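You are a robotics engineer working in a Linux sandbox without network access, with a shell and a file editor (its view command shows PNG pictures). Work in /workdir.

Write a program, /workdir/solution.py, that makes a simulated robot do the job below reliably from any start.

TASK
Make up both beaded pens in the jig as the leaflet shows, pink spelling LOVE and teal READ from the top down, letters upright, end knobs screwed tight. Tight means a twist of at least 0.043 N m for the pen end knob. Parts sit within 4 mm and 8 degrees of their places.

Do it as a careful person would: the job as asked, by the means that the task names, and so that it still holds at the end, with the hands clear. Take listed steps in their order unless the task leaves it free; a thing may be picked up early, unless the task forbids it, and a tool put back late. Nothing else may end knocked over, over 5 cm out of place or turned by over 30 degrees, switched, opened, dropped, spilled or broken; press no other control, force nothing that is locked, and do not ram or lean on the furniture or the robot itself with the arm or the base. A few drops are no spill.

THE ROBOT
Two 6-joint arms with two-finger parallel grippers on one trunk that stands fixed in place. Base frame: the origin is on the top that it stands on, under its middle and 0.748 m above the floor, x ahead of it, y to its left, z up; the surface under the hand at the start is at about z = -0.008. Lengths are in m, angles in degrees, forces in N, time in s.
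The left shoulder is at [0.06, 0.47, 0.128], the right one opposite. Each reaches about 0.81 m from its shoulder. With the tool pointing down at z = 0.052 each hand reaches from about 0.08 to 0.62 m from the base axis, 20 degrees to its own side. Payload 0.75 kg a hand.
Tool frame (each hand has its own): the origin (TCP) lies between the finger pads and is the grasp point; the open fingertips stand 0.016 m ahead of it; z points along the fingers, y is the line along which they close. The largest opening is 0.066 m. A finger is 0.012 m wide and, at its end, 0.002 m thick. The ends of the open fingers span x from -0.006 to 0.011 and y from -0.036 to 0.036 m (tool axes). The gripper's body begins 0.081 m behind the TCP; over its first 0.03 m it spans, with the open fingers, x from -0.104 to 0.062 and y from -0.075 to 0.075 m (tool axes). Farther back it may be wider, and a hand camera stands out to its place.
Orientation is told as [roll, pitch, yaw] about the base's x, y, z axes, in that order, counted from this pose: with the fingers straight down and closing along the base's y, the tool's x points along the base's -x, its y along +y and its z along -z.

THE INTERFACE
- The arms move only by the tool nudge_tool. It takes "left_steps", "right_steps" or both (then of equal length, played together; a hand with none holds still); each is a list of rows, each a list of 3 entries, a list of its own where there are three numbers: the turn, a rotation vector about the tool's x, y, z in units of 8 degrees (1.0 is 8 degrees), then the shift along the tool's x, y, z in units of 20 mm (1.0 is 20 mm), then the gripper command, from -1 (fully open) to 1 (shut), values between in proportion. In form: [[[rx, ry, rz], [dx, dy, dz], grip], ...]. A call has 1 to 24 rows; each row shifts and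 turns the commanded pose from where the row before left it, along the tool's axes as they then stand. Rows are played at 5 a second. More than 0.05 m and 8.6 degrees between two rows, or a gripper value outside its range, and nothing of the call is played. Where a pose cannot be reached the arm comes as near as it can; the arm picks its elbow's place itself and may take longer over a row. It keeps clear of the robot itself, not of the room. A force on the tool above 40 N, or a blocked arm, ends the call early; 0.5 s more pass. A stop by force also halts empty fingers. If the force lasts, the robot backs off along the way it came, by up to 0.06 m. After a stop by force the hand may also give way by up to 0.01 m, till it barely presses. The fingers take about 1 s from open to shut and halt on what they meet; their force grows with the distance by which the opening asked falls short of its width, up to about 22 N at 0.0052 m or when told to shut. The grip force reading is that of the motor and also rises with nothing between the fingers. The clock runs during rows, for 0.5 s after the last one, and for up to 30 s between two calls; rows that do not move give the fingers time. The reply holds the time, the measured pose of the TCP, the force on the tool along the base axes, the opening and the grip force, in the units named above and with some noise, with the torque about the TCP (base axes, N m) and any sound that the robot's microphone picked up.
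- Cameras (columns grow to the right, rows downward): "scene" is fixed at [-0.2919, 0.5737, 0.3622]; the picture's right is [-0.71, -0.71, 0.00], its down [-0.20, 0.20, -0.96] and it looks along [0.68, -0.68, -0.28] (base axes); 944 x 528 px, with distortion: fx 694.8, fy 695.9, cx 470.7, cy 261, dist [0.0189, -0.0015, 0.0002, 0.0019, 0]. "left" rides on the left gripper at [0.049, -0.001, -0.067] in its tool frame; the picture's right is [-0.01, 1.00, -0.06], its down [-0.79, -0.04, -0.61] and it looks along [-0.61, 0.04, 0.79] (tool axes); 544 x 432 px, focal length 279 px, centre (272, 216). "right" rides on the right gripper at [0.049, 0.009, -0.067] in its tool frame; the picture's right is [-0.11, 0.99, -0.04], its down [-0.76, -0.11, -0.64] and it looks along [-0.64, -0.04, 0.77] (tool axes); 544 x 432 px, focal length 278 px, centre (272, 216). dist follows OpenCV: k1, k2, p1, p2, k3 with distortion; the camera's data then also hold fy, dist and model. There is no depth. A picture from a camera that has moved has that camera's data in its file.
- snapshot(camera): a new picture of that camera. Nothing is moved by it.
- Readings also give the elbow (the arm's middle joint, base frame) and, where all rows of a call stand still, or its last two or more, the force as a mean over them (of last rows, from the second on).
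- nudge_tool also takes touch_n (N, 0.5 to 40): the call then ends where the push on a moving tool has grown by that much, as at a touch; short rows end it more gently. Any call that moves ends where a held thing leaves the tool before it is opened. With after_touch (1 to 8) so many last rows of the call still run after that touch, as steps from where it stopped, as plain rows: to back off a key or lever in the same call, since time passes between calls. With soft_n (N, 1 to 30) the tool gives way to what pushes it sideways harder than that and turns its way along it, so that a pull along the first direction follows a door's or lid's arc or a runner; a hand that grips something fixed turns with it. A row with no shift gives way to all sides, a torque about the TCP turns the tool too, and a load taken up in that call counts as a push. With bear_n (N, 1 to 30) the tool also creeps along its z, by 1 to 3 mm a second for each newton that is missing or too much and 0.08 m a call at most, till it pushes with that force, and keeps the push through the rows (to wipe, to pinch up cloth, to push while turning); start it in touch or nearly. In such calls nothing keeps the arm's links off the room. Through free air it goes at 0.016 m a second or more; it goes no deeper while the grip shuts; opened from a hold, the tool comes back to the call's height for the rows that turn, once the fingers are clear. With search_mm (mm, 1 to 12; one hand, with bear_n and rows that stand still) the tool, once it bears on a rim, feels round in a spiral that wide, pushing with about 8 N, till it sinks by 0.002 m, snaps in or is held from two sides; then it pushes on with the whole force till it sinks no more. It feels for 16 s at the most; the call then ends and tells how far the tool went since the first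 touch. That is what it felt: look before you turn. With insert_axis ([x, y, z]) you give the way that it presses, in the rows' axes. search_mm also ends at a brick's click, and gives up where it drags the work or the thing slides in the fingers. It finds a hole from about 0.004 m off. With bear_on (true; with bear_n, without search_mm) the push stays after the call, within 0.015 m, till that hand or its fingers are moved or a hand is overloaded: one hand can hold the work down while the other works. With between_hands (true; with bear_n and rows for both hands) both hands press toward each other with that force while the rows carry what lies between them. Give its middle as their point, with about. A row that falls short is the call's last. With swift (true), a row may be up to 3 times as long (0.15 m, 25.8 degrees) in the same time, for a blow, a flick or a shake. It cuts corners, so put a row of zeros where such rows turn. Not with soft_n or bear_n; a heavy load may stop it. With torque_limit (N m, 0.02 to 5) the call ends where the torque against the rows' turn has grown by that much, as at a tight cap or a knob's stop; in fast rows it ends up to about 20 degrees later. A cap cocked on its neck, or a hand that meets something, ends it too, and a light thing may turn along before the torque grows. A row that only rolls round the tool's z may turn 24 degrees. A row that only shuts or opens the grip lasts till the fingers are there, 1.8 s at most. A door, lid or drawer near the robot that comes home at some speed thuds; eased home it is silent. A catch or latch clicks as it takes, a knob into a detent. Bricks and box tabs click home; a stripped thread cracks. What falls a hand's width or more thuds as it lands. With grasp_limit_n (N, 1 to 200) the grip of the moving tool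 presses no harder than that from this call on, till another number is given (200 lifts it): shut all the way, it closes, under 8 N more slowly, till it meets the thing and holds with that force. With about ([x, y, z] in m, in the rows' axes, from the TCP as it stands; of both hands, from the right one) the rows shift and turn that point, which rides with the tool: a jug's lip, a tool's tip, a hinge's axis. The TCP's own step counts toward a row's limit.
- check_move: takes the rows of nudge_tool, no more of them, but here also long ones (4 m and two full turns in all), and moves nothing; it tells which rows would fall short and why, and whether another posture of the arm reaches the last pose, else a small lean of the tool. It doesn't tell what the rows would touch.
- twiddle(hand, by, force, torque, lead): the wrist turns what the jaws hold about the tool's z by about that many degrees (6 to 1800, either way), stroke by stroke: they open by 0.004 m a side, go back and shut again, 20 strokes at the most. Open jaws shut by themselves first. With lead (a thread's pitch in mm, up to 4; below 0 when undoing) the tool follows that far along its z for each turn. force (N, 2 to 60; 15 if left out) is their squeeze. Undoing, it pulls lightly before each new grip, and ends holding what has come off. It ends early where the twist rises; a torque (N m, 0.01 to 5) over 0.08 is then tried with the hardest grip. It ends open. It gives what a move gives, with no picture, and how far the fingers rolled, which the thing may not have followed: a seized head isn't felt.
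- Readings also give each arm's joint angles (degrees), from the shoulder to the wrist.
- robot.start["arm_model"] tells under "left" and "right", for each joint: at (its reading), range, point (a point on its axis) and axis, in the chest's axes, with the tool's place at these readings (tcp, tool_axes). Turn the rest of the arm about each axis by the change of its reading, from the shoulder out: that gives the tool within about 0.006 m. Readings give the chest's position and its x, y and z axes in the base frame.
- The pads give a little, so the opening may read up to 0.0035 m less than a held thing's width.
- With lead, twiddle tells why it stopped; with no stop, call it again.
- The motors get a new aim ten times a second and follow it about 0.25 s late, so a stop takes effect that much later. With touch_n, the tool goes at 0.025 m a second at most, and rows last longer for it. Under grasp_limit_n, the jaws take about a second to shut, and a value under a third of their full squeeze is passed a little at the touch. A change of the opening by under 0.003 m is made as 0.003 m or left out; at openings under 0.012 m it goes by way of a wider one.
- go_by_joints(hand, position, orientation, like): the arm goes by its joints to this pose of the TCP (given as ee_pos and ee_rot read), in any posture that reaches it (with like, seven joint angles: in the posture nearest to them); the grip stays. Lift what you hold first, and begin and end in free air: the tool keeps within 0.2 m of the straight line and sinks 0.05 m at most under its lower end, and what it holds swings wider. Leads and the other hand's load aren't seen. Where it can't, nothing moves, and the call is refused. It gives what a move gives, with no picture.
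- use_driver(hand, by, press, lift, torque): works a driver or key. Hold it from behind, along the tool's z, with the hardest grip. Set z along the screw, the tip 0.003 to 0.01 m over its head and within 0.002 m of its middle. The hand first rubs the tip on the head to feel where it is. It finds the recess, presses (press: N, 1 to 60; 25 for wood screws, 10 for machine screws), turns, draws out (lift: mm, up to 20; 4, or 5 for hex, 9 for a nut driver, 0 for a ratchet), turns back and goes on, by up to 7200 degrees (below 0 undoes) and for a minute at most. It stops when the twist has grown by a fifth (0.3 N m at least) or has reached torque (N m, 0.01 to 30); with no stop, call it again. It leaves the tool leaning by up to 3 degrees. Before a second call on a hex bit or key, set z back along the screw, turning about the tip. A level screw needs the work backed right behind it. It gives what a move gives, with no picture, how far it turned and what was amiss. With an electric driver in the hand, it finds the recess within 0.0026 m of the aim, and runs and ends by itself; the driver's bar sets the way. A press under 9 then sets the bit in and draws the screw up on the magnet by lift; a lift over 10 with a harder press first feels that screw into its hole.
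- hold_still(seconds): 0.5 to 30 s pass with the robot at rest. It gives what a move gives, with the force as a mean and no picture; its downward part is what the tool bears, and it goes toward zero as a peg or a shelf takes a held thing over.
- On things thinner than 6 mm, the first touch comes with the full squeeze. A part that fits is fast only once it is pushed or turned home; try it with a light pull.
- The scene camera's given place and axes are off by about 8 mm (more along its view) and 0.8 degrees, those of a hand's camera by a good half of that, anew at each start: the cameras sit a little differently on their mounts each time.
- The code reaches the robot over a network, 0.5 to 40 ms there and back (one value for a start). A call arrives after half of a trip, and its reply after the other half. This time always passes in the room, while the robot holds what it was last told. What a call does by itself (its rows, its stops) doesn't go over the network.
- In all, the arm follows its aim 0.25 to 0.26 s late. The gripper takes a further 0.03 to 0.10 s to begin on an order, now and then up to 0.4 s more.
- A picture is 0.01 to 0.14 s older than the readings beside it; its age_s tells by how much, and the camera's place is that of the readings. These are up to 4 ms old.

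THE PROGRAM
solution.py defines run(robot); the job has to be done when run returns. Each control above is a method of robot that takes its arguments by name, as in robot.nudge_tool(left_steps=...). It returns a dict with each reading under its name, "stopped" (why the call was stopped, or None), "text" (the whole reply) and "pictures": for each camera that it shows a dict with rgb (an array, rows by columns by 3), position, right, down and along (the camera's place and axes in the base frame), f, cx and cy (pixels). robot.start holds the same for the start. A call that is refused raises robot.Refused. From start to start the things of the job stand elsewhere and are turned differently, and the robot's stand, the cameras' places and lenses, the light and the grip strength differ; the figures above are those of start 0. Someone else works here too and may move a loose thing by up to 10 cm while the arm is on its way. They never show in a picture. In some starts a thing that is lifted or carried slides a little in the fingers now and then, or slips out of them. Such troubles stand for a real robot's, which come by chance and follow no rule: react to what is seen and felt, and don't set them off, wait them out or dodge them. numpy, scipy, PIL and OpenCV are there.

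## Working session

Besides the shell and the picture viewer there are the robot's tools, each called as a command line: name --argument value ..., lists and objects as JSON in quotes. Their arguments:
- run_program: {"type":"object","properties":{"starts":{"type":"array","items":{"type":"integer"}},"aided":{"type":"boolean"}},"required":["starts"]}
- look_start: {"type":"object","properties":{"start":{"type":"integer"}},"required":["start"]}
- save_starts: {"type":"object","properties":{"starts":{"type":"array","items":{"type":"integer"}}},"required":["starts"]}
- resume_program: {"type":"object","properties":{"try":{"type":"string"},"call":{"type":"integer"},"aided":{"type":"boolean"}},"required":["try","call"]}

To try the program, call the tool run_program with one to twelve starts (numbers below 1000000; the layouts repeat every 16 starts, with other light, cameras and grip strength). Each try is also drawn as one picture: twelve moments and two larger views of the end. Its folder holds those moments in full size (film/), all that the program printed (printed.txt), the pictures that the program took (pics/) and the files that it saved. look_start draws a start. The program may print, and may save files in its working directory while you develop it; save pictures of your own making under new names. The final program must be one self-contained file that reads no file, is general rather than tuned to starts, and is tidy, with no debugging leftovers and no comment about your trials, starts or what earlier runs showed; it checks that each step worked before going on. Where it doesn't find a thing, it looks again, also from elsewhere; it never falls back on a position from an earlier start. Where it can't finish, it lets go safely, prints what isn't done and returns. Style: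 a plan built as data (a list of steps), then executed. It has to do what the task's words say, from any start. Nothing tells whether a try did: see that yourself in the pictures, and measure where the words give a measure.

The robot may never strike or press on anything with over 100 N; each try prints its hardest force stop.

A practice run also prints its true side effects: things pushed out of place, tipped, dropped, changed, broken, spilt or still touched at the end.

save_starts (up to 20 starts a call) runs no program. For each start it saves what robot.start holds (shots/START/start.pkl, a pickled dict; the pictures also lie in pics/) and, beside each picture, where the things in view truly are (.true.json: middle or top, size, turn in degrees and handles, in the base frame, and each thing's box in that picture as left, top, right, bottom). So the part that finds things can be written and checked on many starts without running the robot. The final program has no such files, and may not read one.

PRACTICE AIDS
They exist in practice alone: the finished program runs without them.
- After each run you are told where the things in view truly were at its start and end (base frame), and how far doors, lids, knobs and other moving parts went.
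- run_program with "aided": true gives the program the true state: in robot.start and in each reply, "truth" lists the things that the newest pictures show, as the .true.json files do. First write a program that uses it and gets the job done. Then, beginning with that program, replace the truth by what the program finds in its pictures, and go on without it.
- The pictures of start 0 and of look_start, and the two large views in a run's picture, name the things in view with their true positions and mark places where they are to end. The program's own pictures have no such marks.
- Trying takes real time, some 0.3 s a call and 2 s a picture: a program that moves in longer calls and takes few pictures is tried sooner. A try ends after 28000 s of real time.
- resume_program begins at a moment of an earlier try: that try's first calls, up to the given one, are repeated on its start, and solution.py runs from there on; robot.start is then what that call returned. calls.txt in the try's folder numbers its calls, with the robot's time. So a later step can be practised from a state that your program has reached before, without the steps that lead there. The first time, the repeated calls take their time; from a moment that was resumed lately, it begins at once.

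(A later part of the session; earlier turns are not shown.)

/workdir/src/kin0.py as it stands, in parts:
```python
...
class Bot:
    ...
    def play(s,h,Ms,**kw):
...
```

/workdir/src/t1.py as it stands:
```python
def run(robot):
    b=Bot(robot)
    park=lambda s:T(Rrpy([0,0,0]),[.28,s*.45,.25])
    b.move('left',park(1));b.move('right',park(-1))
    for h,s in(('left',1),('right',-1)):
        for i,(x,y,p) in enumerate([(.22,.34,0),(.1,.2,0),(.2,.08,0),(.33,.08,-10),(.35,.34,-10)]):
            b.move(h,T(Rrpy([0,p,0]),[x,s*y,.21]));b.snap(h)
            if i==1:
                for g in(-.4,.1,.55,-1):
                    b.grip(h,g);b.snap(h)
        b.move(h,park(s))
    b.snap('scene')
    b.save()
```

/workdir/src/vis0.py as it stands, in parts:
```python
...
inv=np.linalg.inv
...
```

View /workdir/v/a.png

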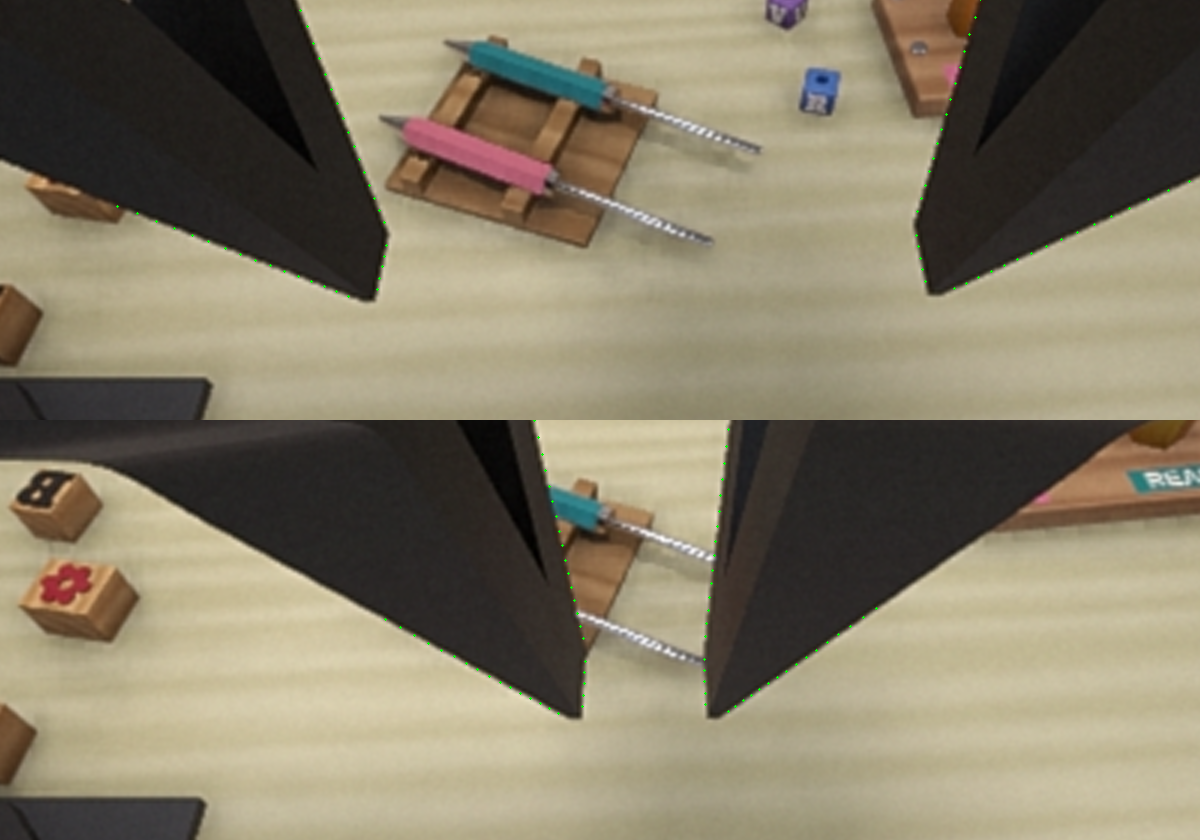

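```bash
cd /workdir; mkdir -p old; mv src/kin0.py src/vis0.py src/t1.py old/; cat > src/10_geom.py <<'E'
"""Makes up two beaded pens in their jig.

The hand cameras are first set against the fingers and the jig, which tells where the
soft arms truly are. A plan of steps (barrels, beads, knobs) is then carried out; each
step looks for its part, watches it in the fingers and checks its own result.
"""
import itertools
from dataclasses import dataclass

import cv2
import numpy as np
from numpy.linalg import inv, norm
from scipy.spatial.transform import Rotation

MM = 0.001
DEG = np.pi / 180
EX, EY, EZ = np.eye(3)


class Trouble(Exception):
    """Something did not work; the step in hand may be tried again."""


# ---------------------------------------------------------------- geometry

def unit(v):
    return v / np.maximum(norm(v, axis=-1, keepdims=True), 1e-12)


def wrap(angle, period=2 * np.pi):
    return (angle + period / 2) % period - period / 2


def angle_between(a, b):
    return np.arccos(np.clip(unit(a) @ unit(b), -1, 1))


def turn(axis, angle):
    """Pose(s) turned about the coordinate axis 'x', 'y' or 'z'."""
    i, j = {"x": (1, 2), "y": (2, 0), "z": (0, 1)}[axis]
    pose = np.zeros(np.shape(angle) + (4, 4)) + np.eye(4)
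    pose[..., i, i] = pose[..., j, j] = np.cos(angle)
    pose[..., j, i] = np.sin(angle)
    pose[..., i, j] = -pose[..., j, i]
    return pose


def shift(offset):
    pose = np.eye(4)
    pose[:3, 3] = offset
    return pose


def screw(six):
    """Pose from a shift and a rotation vector."""
    pose = shift(six[:3])
    pose[:3, :3] = cv2.Rodrigues(np.array(six[3:6], float))[0]
    return pose


def scaled(factor):
    return np.diag([factor, factor, factor, 1.0])


def carry(pose, points):
    return points @ pose[:3, :3].T + pose[:3, 3]


def rotvec(pose):
    return Rotation.from_matrix(pose[:3, :3]).as_rotvec()


def pose_error(goal, pose):
    """Shift and rotation vector, in base axes, that lead from pose to goal."""
    return np.r_[goal[:3, 3] - pose[:3, 3], rotvec(goal @ inv(pose))]


def frame(origin, z_axis, x_hint):
    pose = shift(origin)
    z_axis = unit(z_axis)
    y_axis = unit(np.cross(z_axis, x_hint))
    pose[:3, :3] = np.c_[np.cross(y_axis, z_axis), y_axis, z_axis]
    return pose


def heading_of(vector):
    return np.arctan2(vector[1], vector[0])


# ---------------------------------------------------------------- the arms' build

SIDE = {"left": 1, "right": -1}
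UPPER_ARM = np.array([0.05955, 0, 0.3])
FOREARM = 0.3
WRIST_TO_TCP = 0.1997
JOINT_RANGE = DEG * np.array([[-150, -85, 24, -165, 14, -168], [150, 67, 165, 165, 121, 168]])
TIPS = np.array([0.002, 0, 0.016])     # the middle between the fingertips, tool frame


def shoulder(hand):
    return np.array([0.06, 0.47 * SIDE[hand], 0.128])


def links(hand, q):
    """Poses of the shoulder, elbow, wrist and TCP for joint angles (..., 6)."""
    q = np.moveaxis(q, -1, 0)
    s = -SIDE[hand]
    upper = shift(shoulder(hand)) @ turn("z", s * q[0]) @ turn("y", q[1])
    elbow = upper @ shift(UPPER_ARM) @ turn("y", q[2])
    wrist = elbow @ shift(FOREARM * EZ) @ turn("z", s * q[3]) @ turn("y", q[4])
    return upper, elbow, wrist, wrist @ turn("z", s * q[5]) @ shift(WRIST_TO_TCP * EZ)


def forward(hand, q):
    return links(hand, q)[3]


def inverse(hand, pose):
    """Joint angles for a TCP pose; beyond reach they are those of a straight elbow."""
    s = -SIDE[hand]
    wrist = pose[:3, 3] - WRIST_TO_TCP * pose[:3, 2] - shoulder(hand)
    upper, crank = norm(UPPER_ARM), np.arctan2(UPPER_ARM[0], UPPER_ARM[2])
    cosine = (wrist @ wrist - upper ** 2 - FOREARM ** 2) / (2 * upper * FOREARM)
    bend = np.arccos(np.clip(cosine, -1, 1))
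    dip = (np.arctan2(norm(wrist[:2]), wrist[2])
           - np.arctan2(FOREARM * np.sin(bend), upper + FOREARM * np.cos(bend)))
    rest = (turn("z", heading_of(wrist)) @ turn("y", dip + bend)).T @ pose
    return np.array([s * heading_of(wrist), dip - crank, bend + crank,
                     s * heading_of(rest[:2, 2]), np.arccos(np.clip(rest[2, 2], -1, 1)),
                     s * np.arctan2(rest[2, 1], -rest[2, 0])])


def joint_room(q):
    """How far the joints stay inside their working range; negative outside it."""
    return min(np.min(q - JOINT_RANGE[0]), np.min(JOINT_RANGE[1] - q))


def gravity_torques(hand, q):
    """Rough torques (N m) of the arm's weight on shoulder, elbow and wrist."""
    upper, elbow, wrist, tcp = links(hand, q)
    chain = [upper, elbow, wrist, tcp]
    middles = [(a[:3, 3] + b[:3, 3]) / 2 for a, b in zip(chain, chain[1:])]
    torques = []
    for i, link in enumerate(chain[:3]):
        lever = sum(middle - link[:3, 3] for middle in middles[i:])
        torques.append(7.5 * (link[1, 1] * lever[0] - link[0, 1] * lever[1]))
    return np.array(torques)


def hand_pose(tips, heading, lean=0.0):
    """Tool pose with the fingertips at a point, pointing down and leaning toward a heading."""
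    return shift(tips) @ turn("z", heading) @ turn("y", np.pi - lean) @ shift(-TIPS)


E
cat > src/20_shapes.py <<'E'
# ---------------------------------------------------------------- shapes
# Sizes are nominal: the whole set is larger or smaller by one factor, measured on the jig.

SOCKET_Y = {"pink": 42 * MM, "teal": -42 * MM}
SOCKET_TOP = 55.3 * MM
SOCKET_RADIUS = 13.8 * MM
PLATE = MM * np.array([[-41.4, -79.3, 0], [33.0, 79.3, 13.5]])
LABEL_X, LABEL_HALF = -30.85 * MM, MM * np.array([6.95, 22.85])


def rectangle(low, high):
    return np.array([[low[0], low[1]], [high[0], low[1]], [high[0], high[1]], [low[0], high[1]]])


def polygon(radius, corners, centre=(0, 0)):
    angles = np.arange(corners) * 2 * np.pi / corners
    return np.c_[np.cos(angles), np.sin(angles)] * radius + centre


def prism_corners(outline, bottom, top):
    return np.array([[*point, z] for point in outline for z in (bottom, top)])


def sides_of(outline):
    """Start, end and outward normal of each side of an anticlockwise polygon."""
    return [(a, b, unit(np.array([b[1] - a[1], a[0] - b[0], 0])))
            for a, b in zip(outline, np.roll(outline, -1, 0))]


def level_edges(outline, z, faces):
    """Edges round a polygon; faces(normal) gives the normals of the faces that meet there."""
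    return [([*a, z], [*b, z], *faces(normal)) for a, b, normal in sides_of(outline)]


def upright_edges(outline, bottom, top):
    sides = sides_of(outline)
    return [([*a, bottom], [*a, top], normal, sides[i - 1][2])
            for i, (a, _, normal) in enumerate(sides)]


class Faceted:
    """A shape of straight edges, each given by its ends and the normals of its two faces."""

    def __init__(self, edges, step, margin=0.0, creases=1.0):
        rows = []
        for a, b, first, second in np.array(edges, float):
            count = max(1, round(norm(b - a) / step))
            for t in margin + (1 - 2 * margin) * (np.arange(count) + 0.5) / count:
                rows.append([a + t * (b - a), unit(b - a), first, second])
        self.points, self.tangents, self.first, self.second = np.swapaxes(rows, 0, 1)
        self.creases = creases

    def outline(self, eye):
        """Edge points seen from eye: places, tangents, outward (on the rim) and weights."""
        sight = unit(eye - self.points)
        facing = np.c_[(sight * self.first).sum(1), (sight * self.second).sum(1)]
        rim = facing.min(1) < 0
        weight = np.where(rim, 1.0, self.creases) * (facing.max(1) > 0.12)
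        return self.points, self.tangents, (self.first + self.second) * rim[:, None], weight


class Turned:
    """A shape turned about z from a profile of (radius, height), given from the foot up."""

    def __init__(self, profile, step, rings=()):
        rows = []
        for a, b in zip(np.array(profile), np.array(profile[1:])):
            count = max(1, round(norm(b - a) / step))
            rows += [[*(a + (b - a) * (i + 0.5) / count), *unit(b - a)] for i in range(count)]
        self.profile = np.array(rows * 2).T
        self.flank = np.repeat([1, -1], len(rows))
        self.rings = Faceted(rings, 1.0, creases=0.3) if len(rings) else None

    def outline(self, eye):
        radius, height, widening, rise = self.profile
        cosine = (radius + (eye[2] - height) * widening / rise) / norm(eye[:2])
        angle = heading_of(eye) + self.flank * np.arccos(np.clip(cosine, -1, 1))
        radial = np.c_[np.cos(angle), np.sin(angle)]
        parts = (np.c_[radial * radius[:, None], height], np.c_[radial * widening[:, None], rise],
                 np.c_[radial * rise[:, None], -widening], 1.0 * (abs(cosine) < 1))
        sight = unit(eye - parts[0])
        parts = (parts[0], np.cross(parts[2], sight), parts[2], parts[3])
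        if self.rings is None:
            return parts
        return tuple(np.concatenate(pair) for pair in zip(parts, self.rings.outline(eye)))


def finger_shape(side):
    """The edges by which a finger's end stands out in its own camera."""
    near, tip, tip_in, tip_far, far = MM * np.array(
        [[13.02, 14.99, -14], [7.02, 1.73, 16], [7.02, -0.06, 16], [-2.81, -0.06, 16.1],
         [-13.67, 2.97, -14]]) * [1, side, 1]
    toward_camera = unit(np.array([0.55, 0, -0.8]))
    edges = [(a, b, toward_camera + 0.1 * outward, 0.1 * outward - toward_camera)
             for a, b, outward in ((near, tip, EX + side * EY), (tip_in, tip_far, -side * EY),
                                   (tip_far, far, -side * EY))]
    return Faceted(edges, 2 * MM, margin=0.06)


def finger_hulls(width):
    """Convex pieces (corner points, tool frame) that cover both fingers."""
    sections = MM * np.array([
        [[7.1, -0.1, 16], [7.1, 1.8, 16], [-2.9, -0.1, 16.1], [-2.9, 1.8, 16]],
        [[16.3, 4.5, -30], [16.3, 22.1, -30], [-19.5, 4.5, -30], [-19.5, 22, -30]],
        [[30, 6, -48], [30, 28, -48], [-30, 7, -58], [-30, 28, -58]]])
    return [(np.vstack(sections[i:i + 2]) + width / 2 * EY) * [1, side, 1]
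            for side in (1, -1) for i in (0, 1)]


def socket_shape():
    outer = polygon(SOCKET_RADIUS, 6)
    edges = (level_edges(outer, SOCKET_TOP, lambda n: (EZ, n))
             + level_edges(outer, PLATE[1, 2], lambda n: (n, -EZ))
             + upright_edges(outer, PLATE[1, 2], SOCKET_TOP)
             + level_edges(polygon(9.4 * MM, 6), SOCKET_TOP, lambda n: (EZ, EZ)))
    return Faceted(edges, 3 * MM, margin=0.1, creases=0.6)


FINGERS = {side: finger_shape(side) for side in (1, -1)}
SOCKET = socket_shape()
SOCKET_HULL = prism_corners(polygon(SOCKET_RADIUS, 6), PLATE[1, 2], SOCKET_TOP)
PLATE_HULL = prism_corners(rectangle(*PLATE), *PLATE[:, 2])
PLATE_SHAPE = Faceted(level_edges(rectangle(*PLATE), PLATE[1, 2], lambda n: (EZ, n))
                      + level_edges(rectangle(*PLATE), 0, lambda n: (n, -EZ)),
                      4 * MM, margin=0.04, creases=0)
LABEL = Faceted(level_edges(rectangle(-LABEL_HALF, LABEL_HALF), PLATE[1, 2],
                            lambda n: (EZ + 0.01 * n, 0.01 * n - EZ)), 3 * MM, margin=0.05)


E
cat > src/30_vision.py <<'E'
# ---------------------------------------------------------------- pictures

# Hue (degrees), its tolerance and the least saturation of each paint, after white balance.
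PAINTS = {"pink": (340, 16, 0.28), "teal": (182, 22, 0.35), "red": (356, 12, 0.5),
          "orange": (24, 10, 0.6), "yellow": (48, 12, 0.55), "green": (132, 28, 0.3),
          "blue": (215, 16, 0.35), "purple": (272, 25, 0.25), "gold": (38, 14, 0.6)}


def sample(image, pixels, how=cv2.INTER_LINEAR):
    pixels = pixels.astype(np.float32)
    if pixels.ndim == 2:
        return sample(image, pixels[None], how)[0]
    return cv2.remap(image, pixels[..., 0], pixels[..., 1], how)


class View:
    """A hand camera's picture with the posture that it was taken in."""

    def __init__(self, picture, arm):
        self.arm, self.q, self.width = arm, arm.q.copy(), arm.width
        self.focal = picture["f"]
        self.centre = np.array([picture["cx"], picture["cy"]]) - 0.5
        self.rgb = cv2.GaussianBlur(np.asarray(picture["rgb"], np.float32), (0, 0), 0.6)
        self.slopes = [cv2.Scharr(self.rgb, -1, *order) / 32 for order in ((1, 0), (0, 1))]
        self.tints = {}

    @property
    def pose(self):
        return self.arm.pose_at(self.q) @ self.arm.mount

    def project(self, points):
        """Pixels of points given in the camera's frame."""
        return points[..., :2] / np.maximum(points[..., 2:], 2 * MM) * self.focal + self.centre

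    def pixels(self, points):
        return self.project(carry(inv(self.pose), points))

    def on_level(self, pixels, z):
        """Where the rays through these pixels meet a level plane."""
        pose = self.pose
        flat = (np.asarray(pixels, float) - self.centre) / self.focal
        rays = np.concatenate([flat, np.ones_like(flat[..., :1])], -1) @ pose[:3, :3].T
        return pose[:3, 3] + rays * (z - pose[2, 3]) / np.minimum(rays[..., 2:], -1e-3)

    def covered(self, hulls, margin=2):
        """Mask of what convex bodies (corner points, camera frame) cover."""
        mask = np.zeros(self.rgb.shape[:2], np.uint8)
        for corners in hulls:
            if corners[:, 2].min() > 0:
                hull = cv2.convexHull(np.int32(np.round(self.project(corners))))
                cv2.fillConvexPoly(mask, hull, 1)
        return cv2.dilate(mask, np.ones((2 * margin + 1,) * 2, np.uint8)) > 0

    def clear(self, hulls=(), margin=2):
        """Mask of what neither the own fingers nor these bodies (base frame) hide."""
        own = [carry(inv(self.arm.mount), hull) for hull in finger_hulls(self.width)]
        to_camera = inv(self.pose)
        mask = ~self.covered(own + [carry(to_camera, hull) for hull in hulls], margin)
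        mask[:2] = mask[-2:] = mask[:, :2] = mask[:, -2:] = False
        return mask.astype(np.float32)

    def hsv(self):
        return cv2.cvtColor(self.rgb * np.float32(self.arm.balance / 255), cv2.COLOR_RGB2HSV)

    def tint(self, paint):
        """How much each pixel looks like that paint, from 0 to 1."""
        if paint not in self.tints:
            hue, saturation, value = cv2.split(self.hsv())
            if paint == "black":
                like = np.clip(1.5 - 1.5 * value / np.percentile(value, 70), 0, 1)
            elif paint == "white":
                like = np.clip((0.26 - saturation) / 0.14, 0, 1)
            else:
                middle, tolerance, least = PAINTS[paint]
                like = (np.clip(2 - 1.5 * abs(wrap(hue - middle, 360)) / tolerance, 0, 1)
                        * np.clip(0.5 + (saturation - least) / 0.16, 0, 1) * (value > 0.1))
            self.tints[paint] = like.astype(np.float32)
        return self.tints[paint]


def patches(mask, least):
    """Pixel lists (column, row) of the connected patches of a mask."""
    count, labels, stats, _ = cv2.connectedComponentsWithStats(mask.astype(np.uint8))
    return [np.argwhere(labels == i)[:, ::-1] for i in range(1, count)
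            if stats[i, cv2.CC_STAT_AREA] >= least]


# ---------------------------------------------------------------- fitting shapes to pictures

@dataclass
class Sight:
    """A shape in a picture, with the mask of where it can be seen and its paint."""
    view: View
    shape: object
    clear: np.ndarray
    paint: str = None

    def match(self, pose, reach):
        """Seeks the picture's edges within reach (pixels) across the shape's edges."""
        view = self.view
        points, tangents, outward, weight = self.shape.outline(inv(pose)[:3, 3])
        pixels = view.project(carry(pose, points))
        seen = (weight > 0) & (sample(self.clear, pixels) > 0.99)
        if not seen.any():
            return None
        points, pixels, outward, weight = points[seen], pixels[seen], outward[seen], weight[seen]
        along = view.project(carry(pose, points + 1e-4 * tangents[seen])) - pixels
        across = unit(along[:, ::-1] * [1, -1])
        out = view.project(carry(pose, points + 1e-4 * unit(outward))) - pixels
        across *= np.where((across * out).sum(1) < 0, -1, 1)[:, None]

        offsets = np.arange(-reach - 0.5, reach + 0.6, 0.5)
        probes = pixels[:, None] + across[:, None] * offsets[:, None]
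        slope = sum(sample(image, probes, cv2.INTER_CUBIC) * across[:, None, i:i + 1]
                    for i, image in enumerate(view.slopes))
        strength = norm(slope, axis=-1)
        before, here, after = strength[:, :-2], strength[:, 1:-1], strength[:, 2:]
        probes = probes[:, 1:-1]
        peak = (here > before) & (here >= after) & (sample(self.clear, probes) > 0.5)
        bend = np.minimum(before - 2 * here + after, -1e-6)
        gaps = np.where(peak, offsets[1:-1] + 0.25 * (before - after) / bend, 0)
        score = peak * np.sqrt(here) * np.exp(-(gaps / reach) ** 2)
        if self.paint:
            tint, step = view.tint(self.paint), 1.5 * across[:, None]
            fall = sample(tint, probes - step) - sample(tint, probes + step)
            score *= np.where(outward.any(1)[:, None], np.clip(0.25 + fall, 0.05, 1), 1)
        best = np.arange(len(points)), score.argmax(1)
        trust = np.clip((here[best] * peak[best] - 2.5) / 6, 0, 1)
        return points, across, gaps[best], weight, trust


@dataclass
class Fit:
    x: np.ndarray
    spread: np.ndarray      # standard deviation of each number of x
    found: np.ndarray       # for each sight, how many edge points lie on an edge of the picture
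    sought: np.ndarray      # and how many were looked for

    def share(self, sights=slice(None)):
        return np.sum(self.found[sights]) / max(np.sum(self.sought[sights]), 6)


def fit_shapes(sights, poses, guess, sigma, reaches, prior=None):
    """Finds the numbers x at which each sight's shape, at poses(x), lies on its picture.

    poses(x) lists the shapes' poses in their cameras' frames. x starts at guess and is
    held to prior within about sigma; reaches are the search widths of the rounds.
    """
    x = np.array(guess, float)
    prior = x.copy() if prior is None else prior
    sigma = np.asarray(sigma, float)
    found, sought = np.zeros((2, len(sights)))
    for reach in reaches:
        base = np.array(poses(x))
        change = np.array([poses(x + step) for step in np.diag(1e-3 * sigma)]) - base
        normal, pull = np.eye(len(x)), (prior - x) / sigma
        for i, sight in enumerate(sights):
            matched = sight.match(base[i], reach)
            if matched is None:
                found[i] = sought[i] = 0
                continue
            points, across, gaps, weight, trust = matched
            seen = carry(base[i], points)
            lever = np.c_[across, -(across * seen[:, :2]).sum(1) / seen[:, 2]]
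            lever *= 1e3 * sight.view.focal / seen[:, 2:]
            outer = lever[:, :, None] * np.c_[points, np.ones(len(points))][:, None]
            jacobian = outer.reshape(-1, 12) @ change[:, i, :3].reshape(-1, 12).T
            noise = 0.25 * reach
            firm = weight * trust / (1 + (gaps / noise) ** 2) / (1.5 * noise) ** 2
            normal += jacobian.T @ (jacobian * firm[:, None])
            pull += jacobian.T @ (firm * gaps)
            found[i], sought[i] = weight @ (trust * np.exp(-gaps ** 2)), weight.sum()
        x += sigma * np.linalg.solve(normal, pull)
    return Fit(x, sigma * np.sqrt(np.diag(inv(normal))), found, sought)


E
cat > src/40_arm.py <<'E'
# ---------------------------------------------------------------- one arm

# A joint follows its command only once that leads or trails it by about this much.
PLAY = DEG * np.array([[-0.16, -0.9, -0.38, -0.05, -0.18, -0.15],
                       [0.16, 0.4, 0.38, 0.05, 0.1, 0.15]])
# What a calibration may be: joint offsets, sag for each N m, and the tool's seat.
ERROR_MEAN = np.r_[np.zeros(6), np.full(3, 0.05 * DEG), np.zeros(6)]
ERROR_SIGMA = np.r_[DEG * np.array([0.7, 0.7, 0.7, 3, 3, 3]), DEG * np.array([0.05, 0.08, 0.3]),
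                    np.full(3, 0.7 * MM), np.full(3, 0.2 * DEG)]
FULL_OPENING = 0.066


def camera_pose(picture):
    return frame(np.array(picture["position"]), np.array(picture["along"]),
                 np.array(picture["right"]))


class Arm:
    """Moves one arm and knows, once calibrated, where its tool and camera truly are."""

    def __init__(self, robot, hand):
        self.robot, self.hand = robot, hand
        self.errors = ERROR_MEAN.copy()
        self.lead = np.zeros(6)
        self.balance = np.ones(3)
        self.note(robot.start)
        self.opening = self.width
        self.told_mount = inv(forward(hand, self.q)) @ camera_pose(self.picture())
        self.mount = self.told_mount

    def picture(self):
        return self.robot.snapshot(camera=self.hand)["pictures"][self.hand]

    def note(self, reply):
        def reading(name):
            return np.array(reply[f"{self.hand}_{name}"])

        roll, pitch, yaw = DEG * reading("ee_rot")
        told = (shift(reading("ee_pos")) @ turn("z", yaw) @ turn("y", pitch) @ turn("x", roll)
                @ turn("y", np.pi))
        self.q = inverse(self.hand, told)
        self.width = float(reading("gripper_width"))
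        self.force = reading("ft_force")
        self.reply = reply

    def look(self):
        picture = self.picture()
        self.q = inverse(self.hand, camera_pose(picture) @ inv(self.told_mount))
        return View(picture, self)

    def joint_errors(self, q, errors):
        result = errors[:6].copy()
        result[[1, 2, 4]] += errors[6:9] * (gravity_torques(self.hand, q) - [5, 2.5, 0])
        return result

    def pose_at(self, q, errors=None):
        errors = self.errors if errors is None else errors
        return forward(self.hand, q + self.joint_errors(q, errors)) @ screw(errors[9:])

    @property
    def pose(self):
        return self.pose_at(self.q)

    def joints_for(self, pose):
        q = inverse(self.hand, pose @ inv(screw(self.errors[9:])))
        return q - self.joint_errors(q - self.errors[:6], self.errors)

    def reaches(self, pose):
        bare = inverse(self.hand, pose)
        return bare[2] > JOINT_RANGE[0, 2] and joint_room(self.joints_for(pose)) > 0

    def send(self, rows, **options):
        """Plays rows of (turn, shift); tells why they were stopped, or None."""
        grip = float(np.clip(1 - 2 * self.opening / FULL_OPENING, -1, 1))
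        steps = [[(row[:3] / (8 * DEG)).tolist(), (row[3:] / 0.02).tolist(), grip] for row in rows]
        for first in range(0, len(steps), 24):
            options[f"{self.hand}_steps"] = steps[first:first + 24]
            self.note(self.robot.nudge_tool(**options))
            if self.reply["stopped"]:
                self.lead = np.zeros(6)
                return self.reply["stopped"]
        return None

    def follow(self, path, stride=0.035, rest=1, **options):
        """Goes through joint postures, leading each joint by its play."""
        aims, at, lead = [self.q + self.lead], self.q, self.lead
        for q in path:
            lead = np.where(abs(q - at) < 0.02 * DEG, lead, np.where(q > at, PLAY[1], PLAY[0]))
            probe = forward(self.hand, np.linspace(aims[-1], q + lead, 9))
            moves = np.array([pose_error(b, a) for a, b in zip(probe, probe[1:])])
            count = max(8 * norm(moves[:, :3], axis=1).max() / stride,
                        8 * norm(moves[:, 3:], axis=1).max() / (7.5 * DEG),
                        abs(q - at).max() / (10 * DEG))
            aims += list(np.linspace(aims[-1], q + lead, int(count) + 2)[1:])
            at = q
        poses = forward(self.hand, np.array(aims))
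        rows = [np.r_[rotvec(step), step[:3, 3]] for step in inv(poses[:-1]) @ poses[1:]]
        self.lead = lead
        return self.send(rows + [np.zeros(6)] * rest, **options)

    def line_to(self, goal):
        """Joint postures along the straight way to a pose."""
        start = self.pose
        error = pose_error(goal, start)
        count = int(max(norm(error[:3]) / 0.015, norm(error[3:]) / (6 * DEG))) + 1
        path = []
        for part in np.arange(1, count + 1) / count:
            pose = screw(np.r_[0, 0, 0, part * error[3:]]) @ start
            pose[:3, 3] = start[:3, 3] + part * error[:3]
            path.append(self.joints_for(pose))
        return path

    def slide(self, goal, stride=0.016, **options):
        return self.follow(self.line_to(goal), stride, **options)

    def correct(self, goal, slack, **options):
        """One small move toward a pose that spares the joints with much play from reversing.

        slack tells how much each of the six errors (base axes, at the fingertips) matters.
        """
        pose = self.pose @ shift(TIPS)
        error = pose_error(goal @ shift(TIPS), pose) / slack
        jacobian = np.array([pose_error(self.pose_at(self.q + step) @ shift(TIPS), pose)
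                             for step in 1e-4 * np.eye(6)]).T / 1e-4 / slack[:, None]
        choices = []
        for frozen in itertools.product((0, 1), repeat=3):
            stiff = np.diag(0.7 / DEG + 1e5 * np.r_[frozen, 0, 0, 0])
            move = np.linalg.solve(jacobian.T @ jacobian + stiff ** 2, jacobian.T @ error)
            reverses = (move * self.lead <= 0) & (abs(move) > 0.02 * DEG)
            doubt = norm(jacobian, axis=0) * 0.15 * (PLAY[1] - PLAY[0]) * reverses
            choices.append((norm(jacobian @ move - error) ** 2 + doubt @ doubt, move))
        move = min(choices, key=lambda choice: choice[0])[1]
        return self.follow([self.q + move], 0.008, **options)

    def settle(self, goal, across=0.5 * MM, height=1.5 * MM, rounds=8):
        """Creeps to a pose till the fingertips are within the tolerances; gives the last view."""
        slack = np.r_[across, across, height, np.full(3, 1.0 * DEG)]
        for _ in range(rounds):
            view = self.look()
            error = pose_error(goal @ shift(TIPS), self.pose @ shift(TIPS))
            if norm(error[:2]) < across and abs(error[2]) < height and norm(error[3:]) < 1.5 * DEG:
                return view
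            self.correct(goal, slack)
        return self.look()

    def grip(self, opening, **options):
        self.opening = opening
        self.send([np.zeros(6)] * 2, **options)


E
cat > src/50_calib.py <<'E'
# ---------------------------------------------------------------- calibration

def fit_mount(arm, views):
    """Finds where the camera truly sits, and its colour cast, from the fingers in its views."""
    whole = np.ones(views[0].rgb.shape[:2], np.float32)
    sights = [Sight(view, FINGERS[side], whole, "black") for view in views for side in FINGERS]

    def poses(x):
        tool = inv(arm.told_mount @ screw(x))
        return [tool @ shift(side * view.width / 2 * EY) for view in views for side in FINGERS]

    sigma = np.r_[4 * MM, 4 * MM, 6 * MM, np.full(3, 0.35 * DEG)]
    fits = [fit_shapes(sights, poses, np.r_[0, down, 0, 0, 0, 0], sigma,
                       (24, 24, 16, 16, 10, 10, 6, 6, 4, 3, 2, 2), np.zeros(6))
            for down in (0, -5 * MM, 5 * MM)]
    fit = max(fits, key=Fit.share)
    arm.mount = arm.told_mount @ screw(fit.x)
    grey = np.mean([np.median(view.rgb[cv2.erode(1 - view.clear(), np.ones((15, 15))) > 0], 0)
                    for view in views], 0)
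    arm.balance = grey.mean() / grey
    return fit.share()


def jig_pose(numbers):
    """Pose of the jig, size included, from x, y, z, heading and size."""
    return shift(numbers[:3]) @ turn("z", numbers[3]) @ scaled(numbers[4])


JIG_PARTS = [(PLATE_SHAPE, None, np.eye(4))] + [
    part for paint, y in SOCKET_Y.items()
    for part in ((LABEL, paint, shift([LABEL_X, y, 0])), (SOCKET, "gold", shift(y * EY)))]


def jig_sights(view, jig):
    sockets = [carry(jig @ shift(y * EY), SOCKET_HULL) for y in SOCKET_Y.values()]
    free, behind = view.clear(), view.clear(sockets)
    return [Sight(view, shape, free if shape is SOCKET else behind, paint)
            for shape, paint, _ in JIG_PARTS]


def label_pairs(view, level):
    """Guesses of the jig from pink and teal patches that lie as its two labels do."""
    places = {}
    for paint in SOCKET_Y:
        mask = np.uint8((view.tint(paint) > 0.5) & (view.clear() > 0))
        mask = cv2.morphologyEx(mask, cv2.MORPH_CLOSE, np.ones((5, 5), np.uint8))
        boxes = [cv2.minAreaRect(np.float32(view.on_level(patch, level + PLATE[1, 2])[:, :2]))
                 for patch in patches(mask, 40)]
        places[paint] = [np.array(middle) for middle, size, _ in boxes
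                         if 0.03 < max(size) < 0.062 and 0.007 < min(size) < 0.026]
    for pink, teal in itertools.product(places["pink"], places["teal"]):
        size = norm(pink - teal) / (2 * SOCKET_Y["pink"])
        if 0.75 < size < 1.3:
            numbers = np.r_[(pink + teal) / 2, level, wrap(heading_of(pink - teal) - 90 * DEG), size]
            numbers[:3] = carry(jig_pose(numbers), -LABEL_X * EX)
            yield numbers


def spot_jig(view, level=0.0):
    """The best match of the jig in one picture: its share of edges and its seeming pose."""
    best = (0.0, None)
    to_camera = inv(view.pose)
    for numbers in label_pairs(view, level):
        jig = jig_pose(numbers)
        fit = fit_shapes(jig_sights(view, jig),
                         lambda x: [to_camera @ jig @ screw(x) @ at for _, _, at in JIG_PARTS],
                         np.zeros(6), np.r_[np.full(3, 0.01), np.full(3, 5 * DEG)],
                         (8, 8, 6, 6, 4, 4, 3, 2, 2))
        share = min(fit.share(), 1.3 * fit.share([2]), 1.3 * fit.share([4]))
        if share > best[0]:
            best = (share, jig @ screw(fit.x))
    return best


E
cat > tools/lib.py <<'E'
import glob,pickle,time,sys,os
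exec(''.join(open(f).read() for f in sorted(glob.glob('/workdir/src/[0-9]*.py'))))
np.set_printoptions(suppress=True,linewidth=200)
class Fake:
    def __init__(s,L): s.start=L[0];s.cur=L[0]
    def snapshot(s,camera): return s.cur
def montage(ims,cols,out='/workdir/v/a.png'):
    H=max(i.shape[0] for i in ims);W=max(i.shape[1] for i in ims)
    ims=[np.pad(i,((0,H-i.shape[0]),(0,W-i.shape[1]),(0,0))) for i in ims]
    while len(ims)%cols: ims.append(ims[0]*0)
    cv2.imwrite(out,np.vstack([np.hstack(ims[i:i+cols]) for i in range(0,len(ims),cols)]))
E
cat > tools/c1.py <<'E'
exec(open('tools/lib.py').read())
ims=[]
for s in range(12):
    L=pickle.load(open(f'runs/008_start{s}/log.pkl','rb'));rb=Fake(L);S=[d for d in L if d['kind']=='snap']
    for h,k in(('left',0),('right',9)):
        rb.cur=L[0];a=Arm(rb,h);V=[]
        for d in S[k:k+9]: rb.cur=d;a.note(d);V.append(a.look())
        t=time.time();sh=fit_mount(a,[V[1],V[3]]);t=time.time()-t
        out=[]
        for v in [V[0]]+V[5:]:
            q,J=spot_jig(v)
            if J is not None: out.append(f'{q:.2f}@{J[0,3]:.3f},{J[1,3]:.3f},{heading_of(J[:,0])/DEG:.0f}')
        print(s,h,round(sh,2),np.round(a.mount[:3,3]*1000,1),np.round(a.balance,2),out)
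        if s in(0,5):
          for v in (V[1],V[4])[:1+(s==0)]:
            im=v.rgb[...,::-1].copy();im[v.clear(margin=0)==0]+=[0,0,60];ims.append(im[::-1,::-1])
montage(ims,3)
E
python3 tools/c1.py
```

```text
0 left 0.96 [ 48.4   2.3 -63.9] [0.87 0.98 1.19] ['0.83@0.346,-0.028,2']
0 right 0.98 [ 49.9   7.5 -65.9] [0.86 1.   1.18] []
1 left 0.93 [ 48.2   1.6 -67.8] [0.91 0.98 1.13] []
1 right 0.96 [ 50.6   4.5 -70.4] [0.88 1.01 1.15] []
2 left 0.97 [ 44.6  -3.9 -72.3] [0.91 1.03 1.08] []
2 right 0.96 [ 48.1   5.9 -65.7] [0.94 1.01 1.06] ['0.72@0.348,-0.078,-2']
3 left 0.97 [ 57.9  -5.5 -72.9] [0.95 1.   1.06] ['0.77@0.340,0.024,7']
3 right 0.98 [ 56.8   4.1 -70.9] [0.95 0.98 1.08] ['0.89@0.330,0.002,7', '0.17@0.579,-0.001,3']
4 left 0.98 [ 48.7   4.2 -61.1] [0.89 1.   1.13] []
4 right 0.99 [ 44.6   4.6 -75.6] [0.88 1.01 1.14] ['0.72@0.349,-0.130,-9']
5 left 0.97 [ 52.3  -7.5 -69.6] [0.89 1.04 1.08] []
5 right 0.98 [ 52.1   0.7 -72.7] [1.   0.94 1.07] ['0.87@0.357,-0.106,-1']
6 left 0.97 [ 56.3   2.7 -77.5] [0.92 1.   1.08] ['0.85@0.336,0.027,1']
6 right 0.98 [ 55.5  -3.3 -69.9] [0.94 0.97 1.1 ] ['0.14@0.621,-0.190,-2', '0.82@0.352,0.021,-1']
7 left 0.98 [ 48.7 -11.5 -74. ] [0.98 1.   1.02] ['0.80@0.362,0.021,6']
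7 right 0.98 [ 55.2  -0.2 -76.8] [0.92 1.   1.09] ['0.35@0.600,-0.064,6', '0.92@0.342,0.018,6']
8 left 0.98 [ 50.8  -4.4 -62. ] [0.94 0.98 1.1 ] ['0.87@0.348,0.062,9', '0.87@0.345,0.055,9']
8 right 0.99 [ 52.1  12.8 -78.3] [0.99 0.95 1.07] ['0.94@0.359,0.050,4']
9 left 0.95 [ 46.2  -3.3 -70. ] [0.96 1.   1.05] []
9 right 0.97 [ 40.8   0.8 -61.3] [0.94 0.99 1.08] ['0.29@0.594,-0.132,-5', '0.83@0.345,-0.049,-5']
10 left 0.98 [ 50.1  -3.4 -72.8] [0.93 0.97 1.12] []
10 right 0.98 [ 59.4   6.4 -73.2] [0.92 1.   1.09] []
11 left 0.97 [ 54.1   1.6 -72.6] [0.85 0.97 1.26] ['0.77@0.352,0.008,6']
11 right 0.98 [ 54.    3.2 -65.4] [0.84 1.02 1.21] ['0.88@0.332,0.004,6', '0.10@0.544,-0.092,2'][ WARN:0@5.120] global loadsave.cpp:1063 imwrite_ Unsupported depth image for selected encoder is fallbacked to CV_8U.
```

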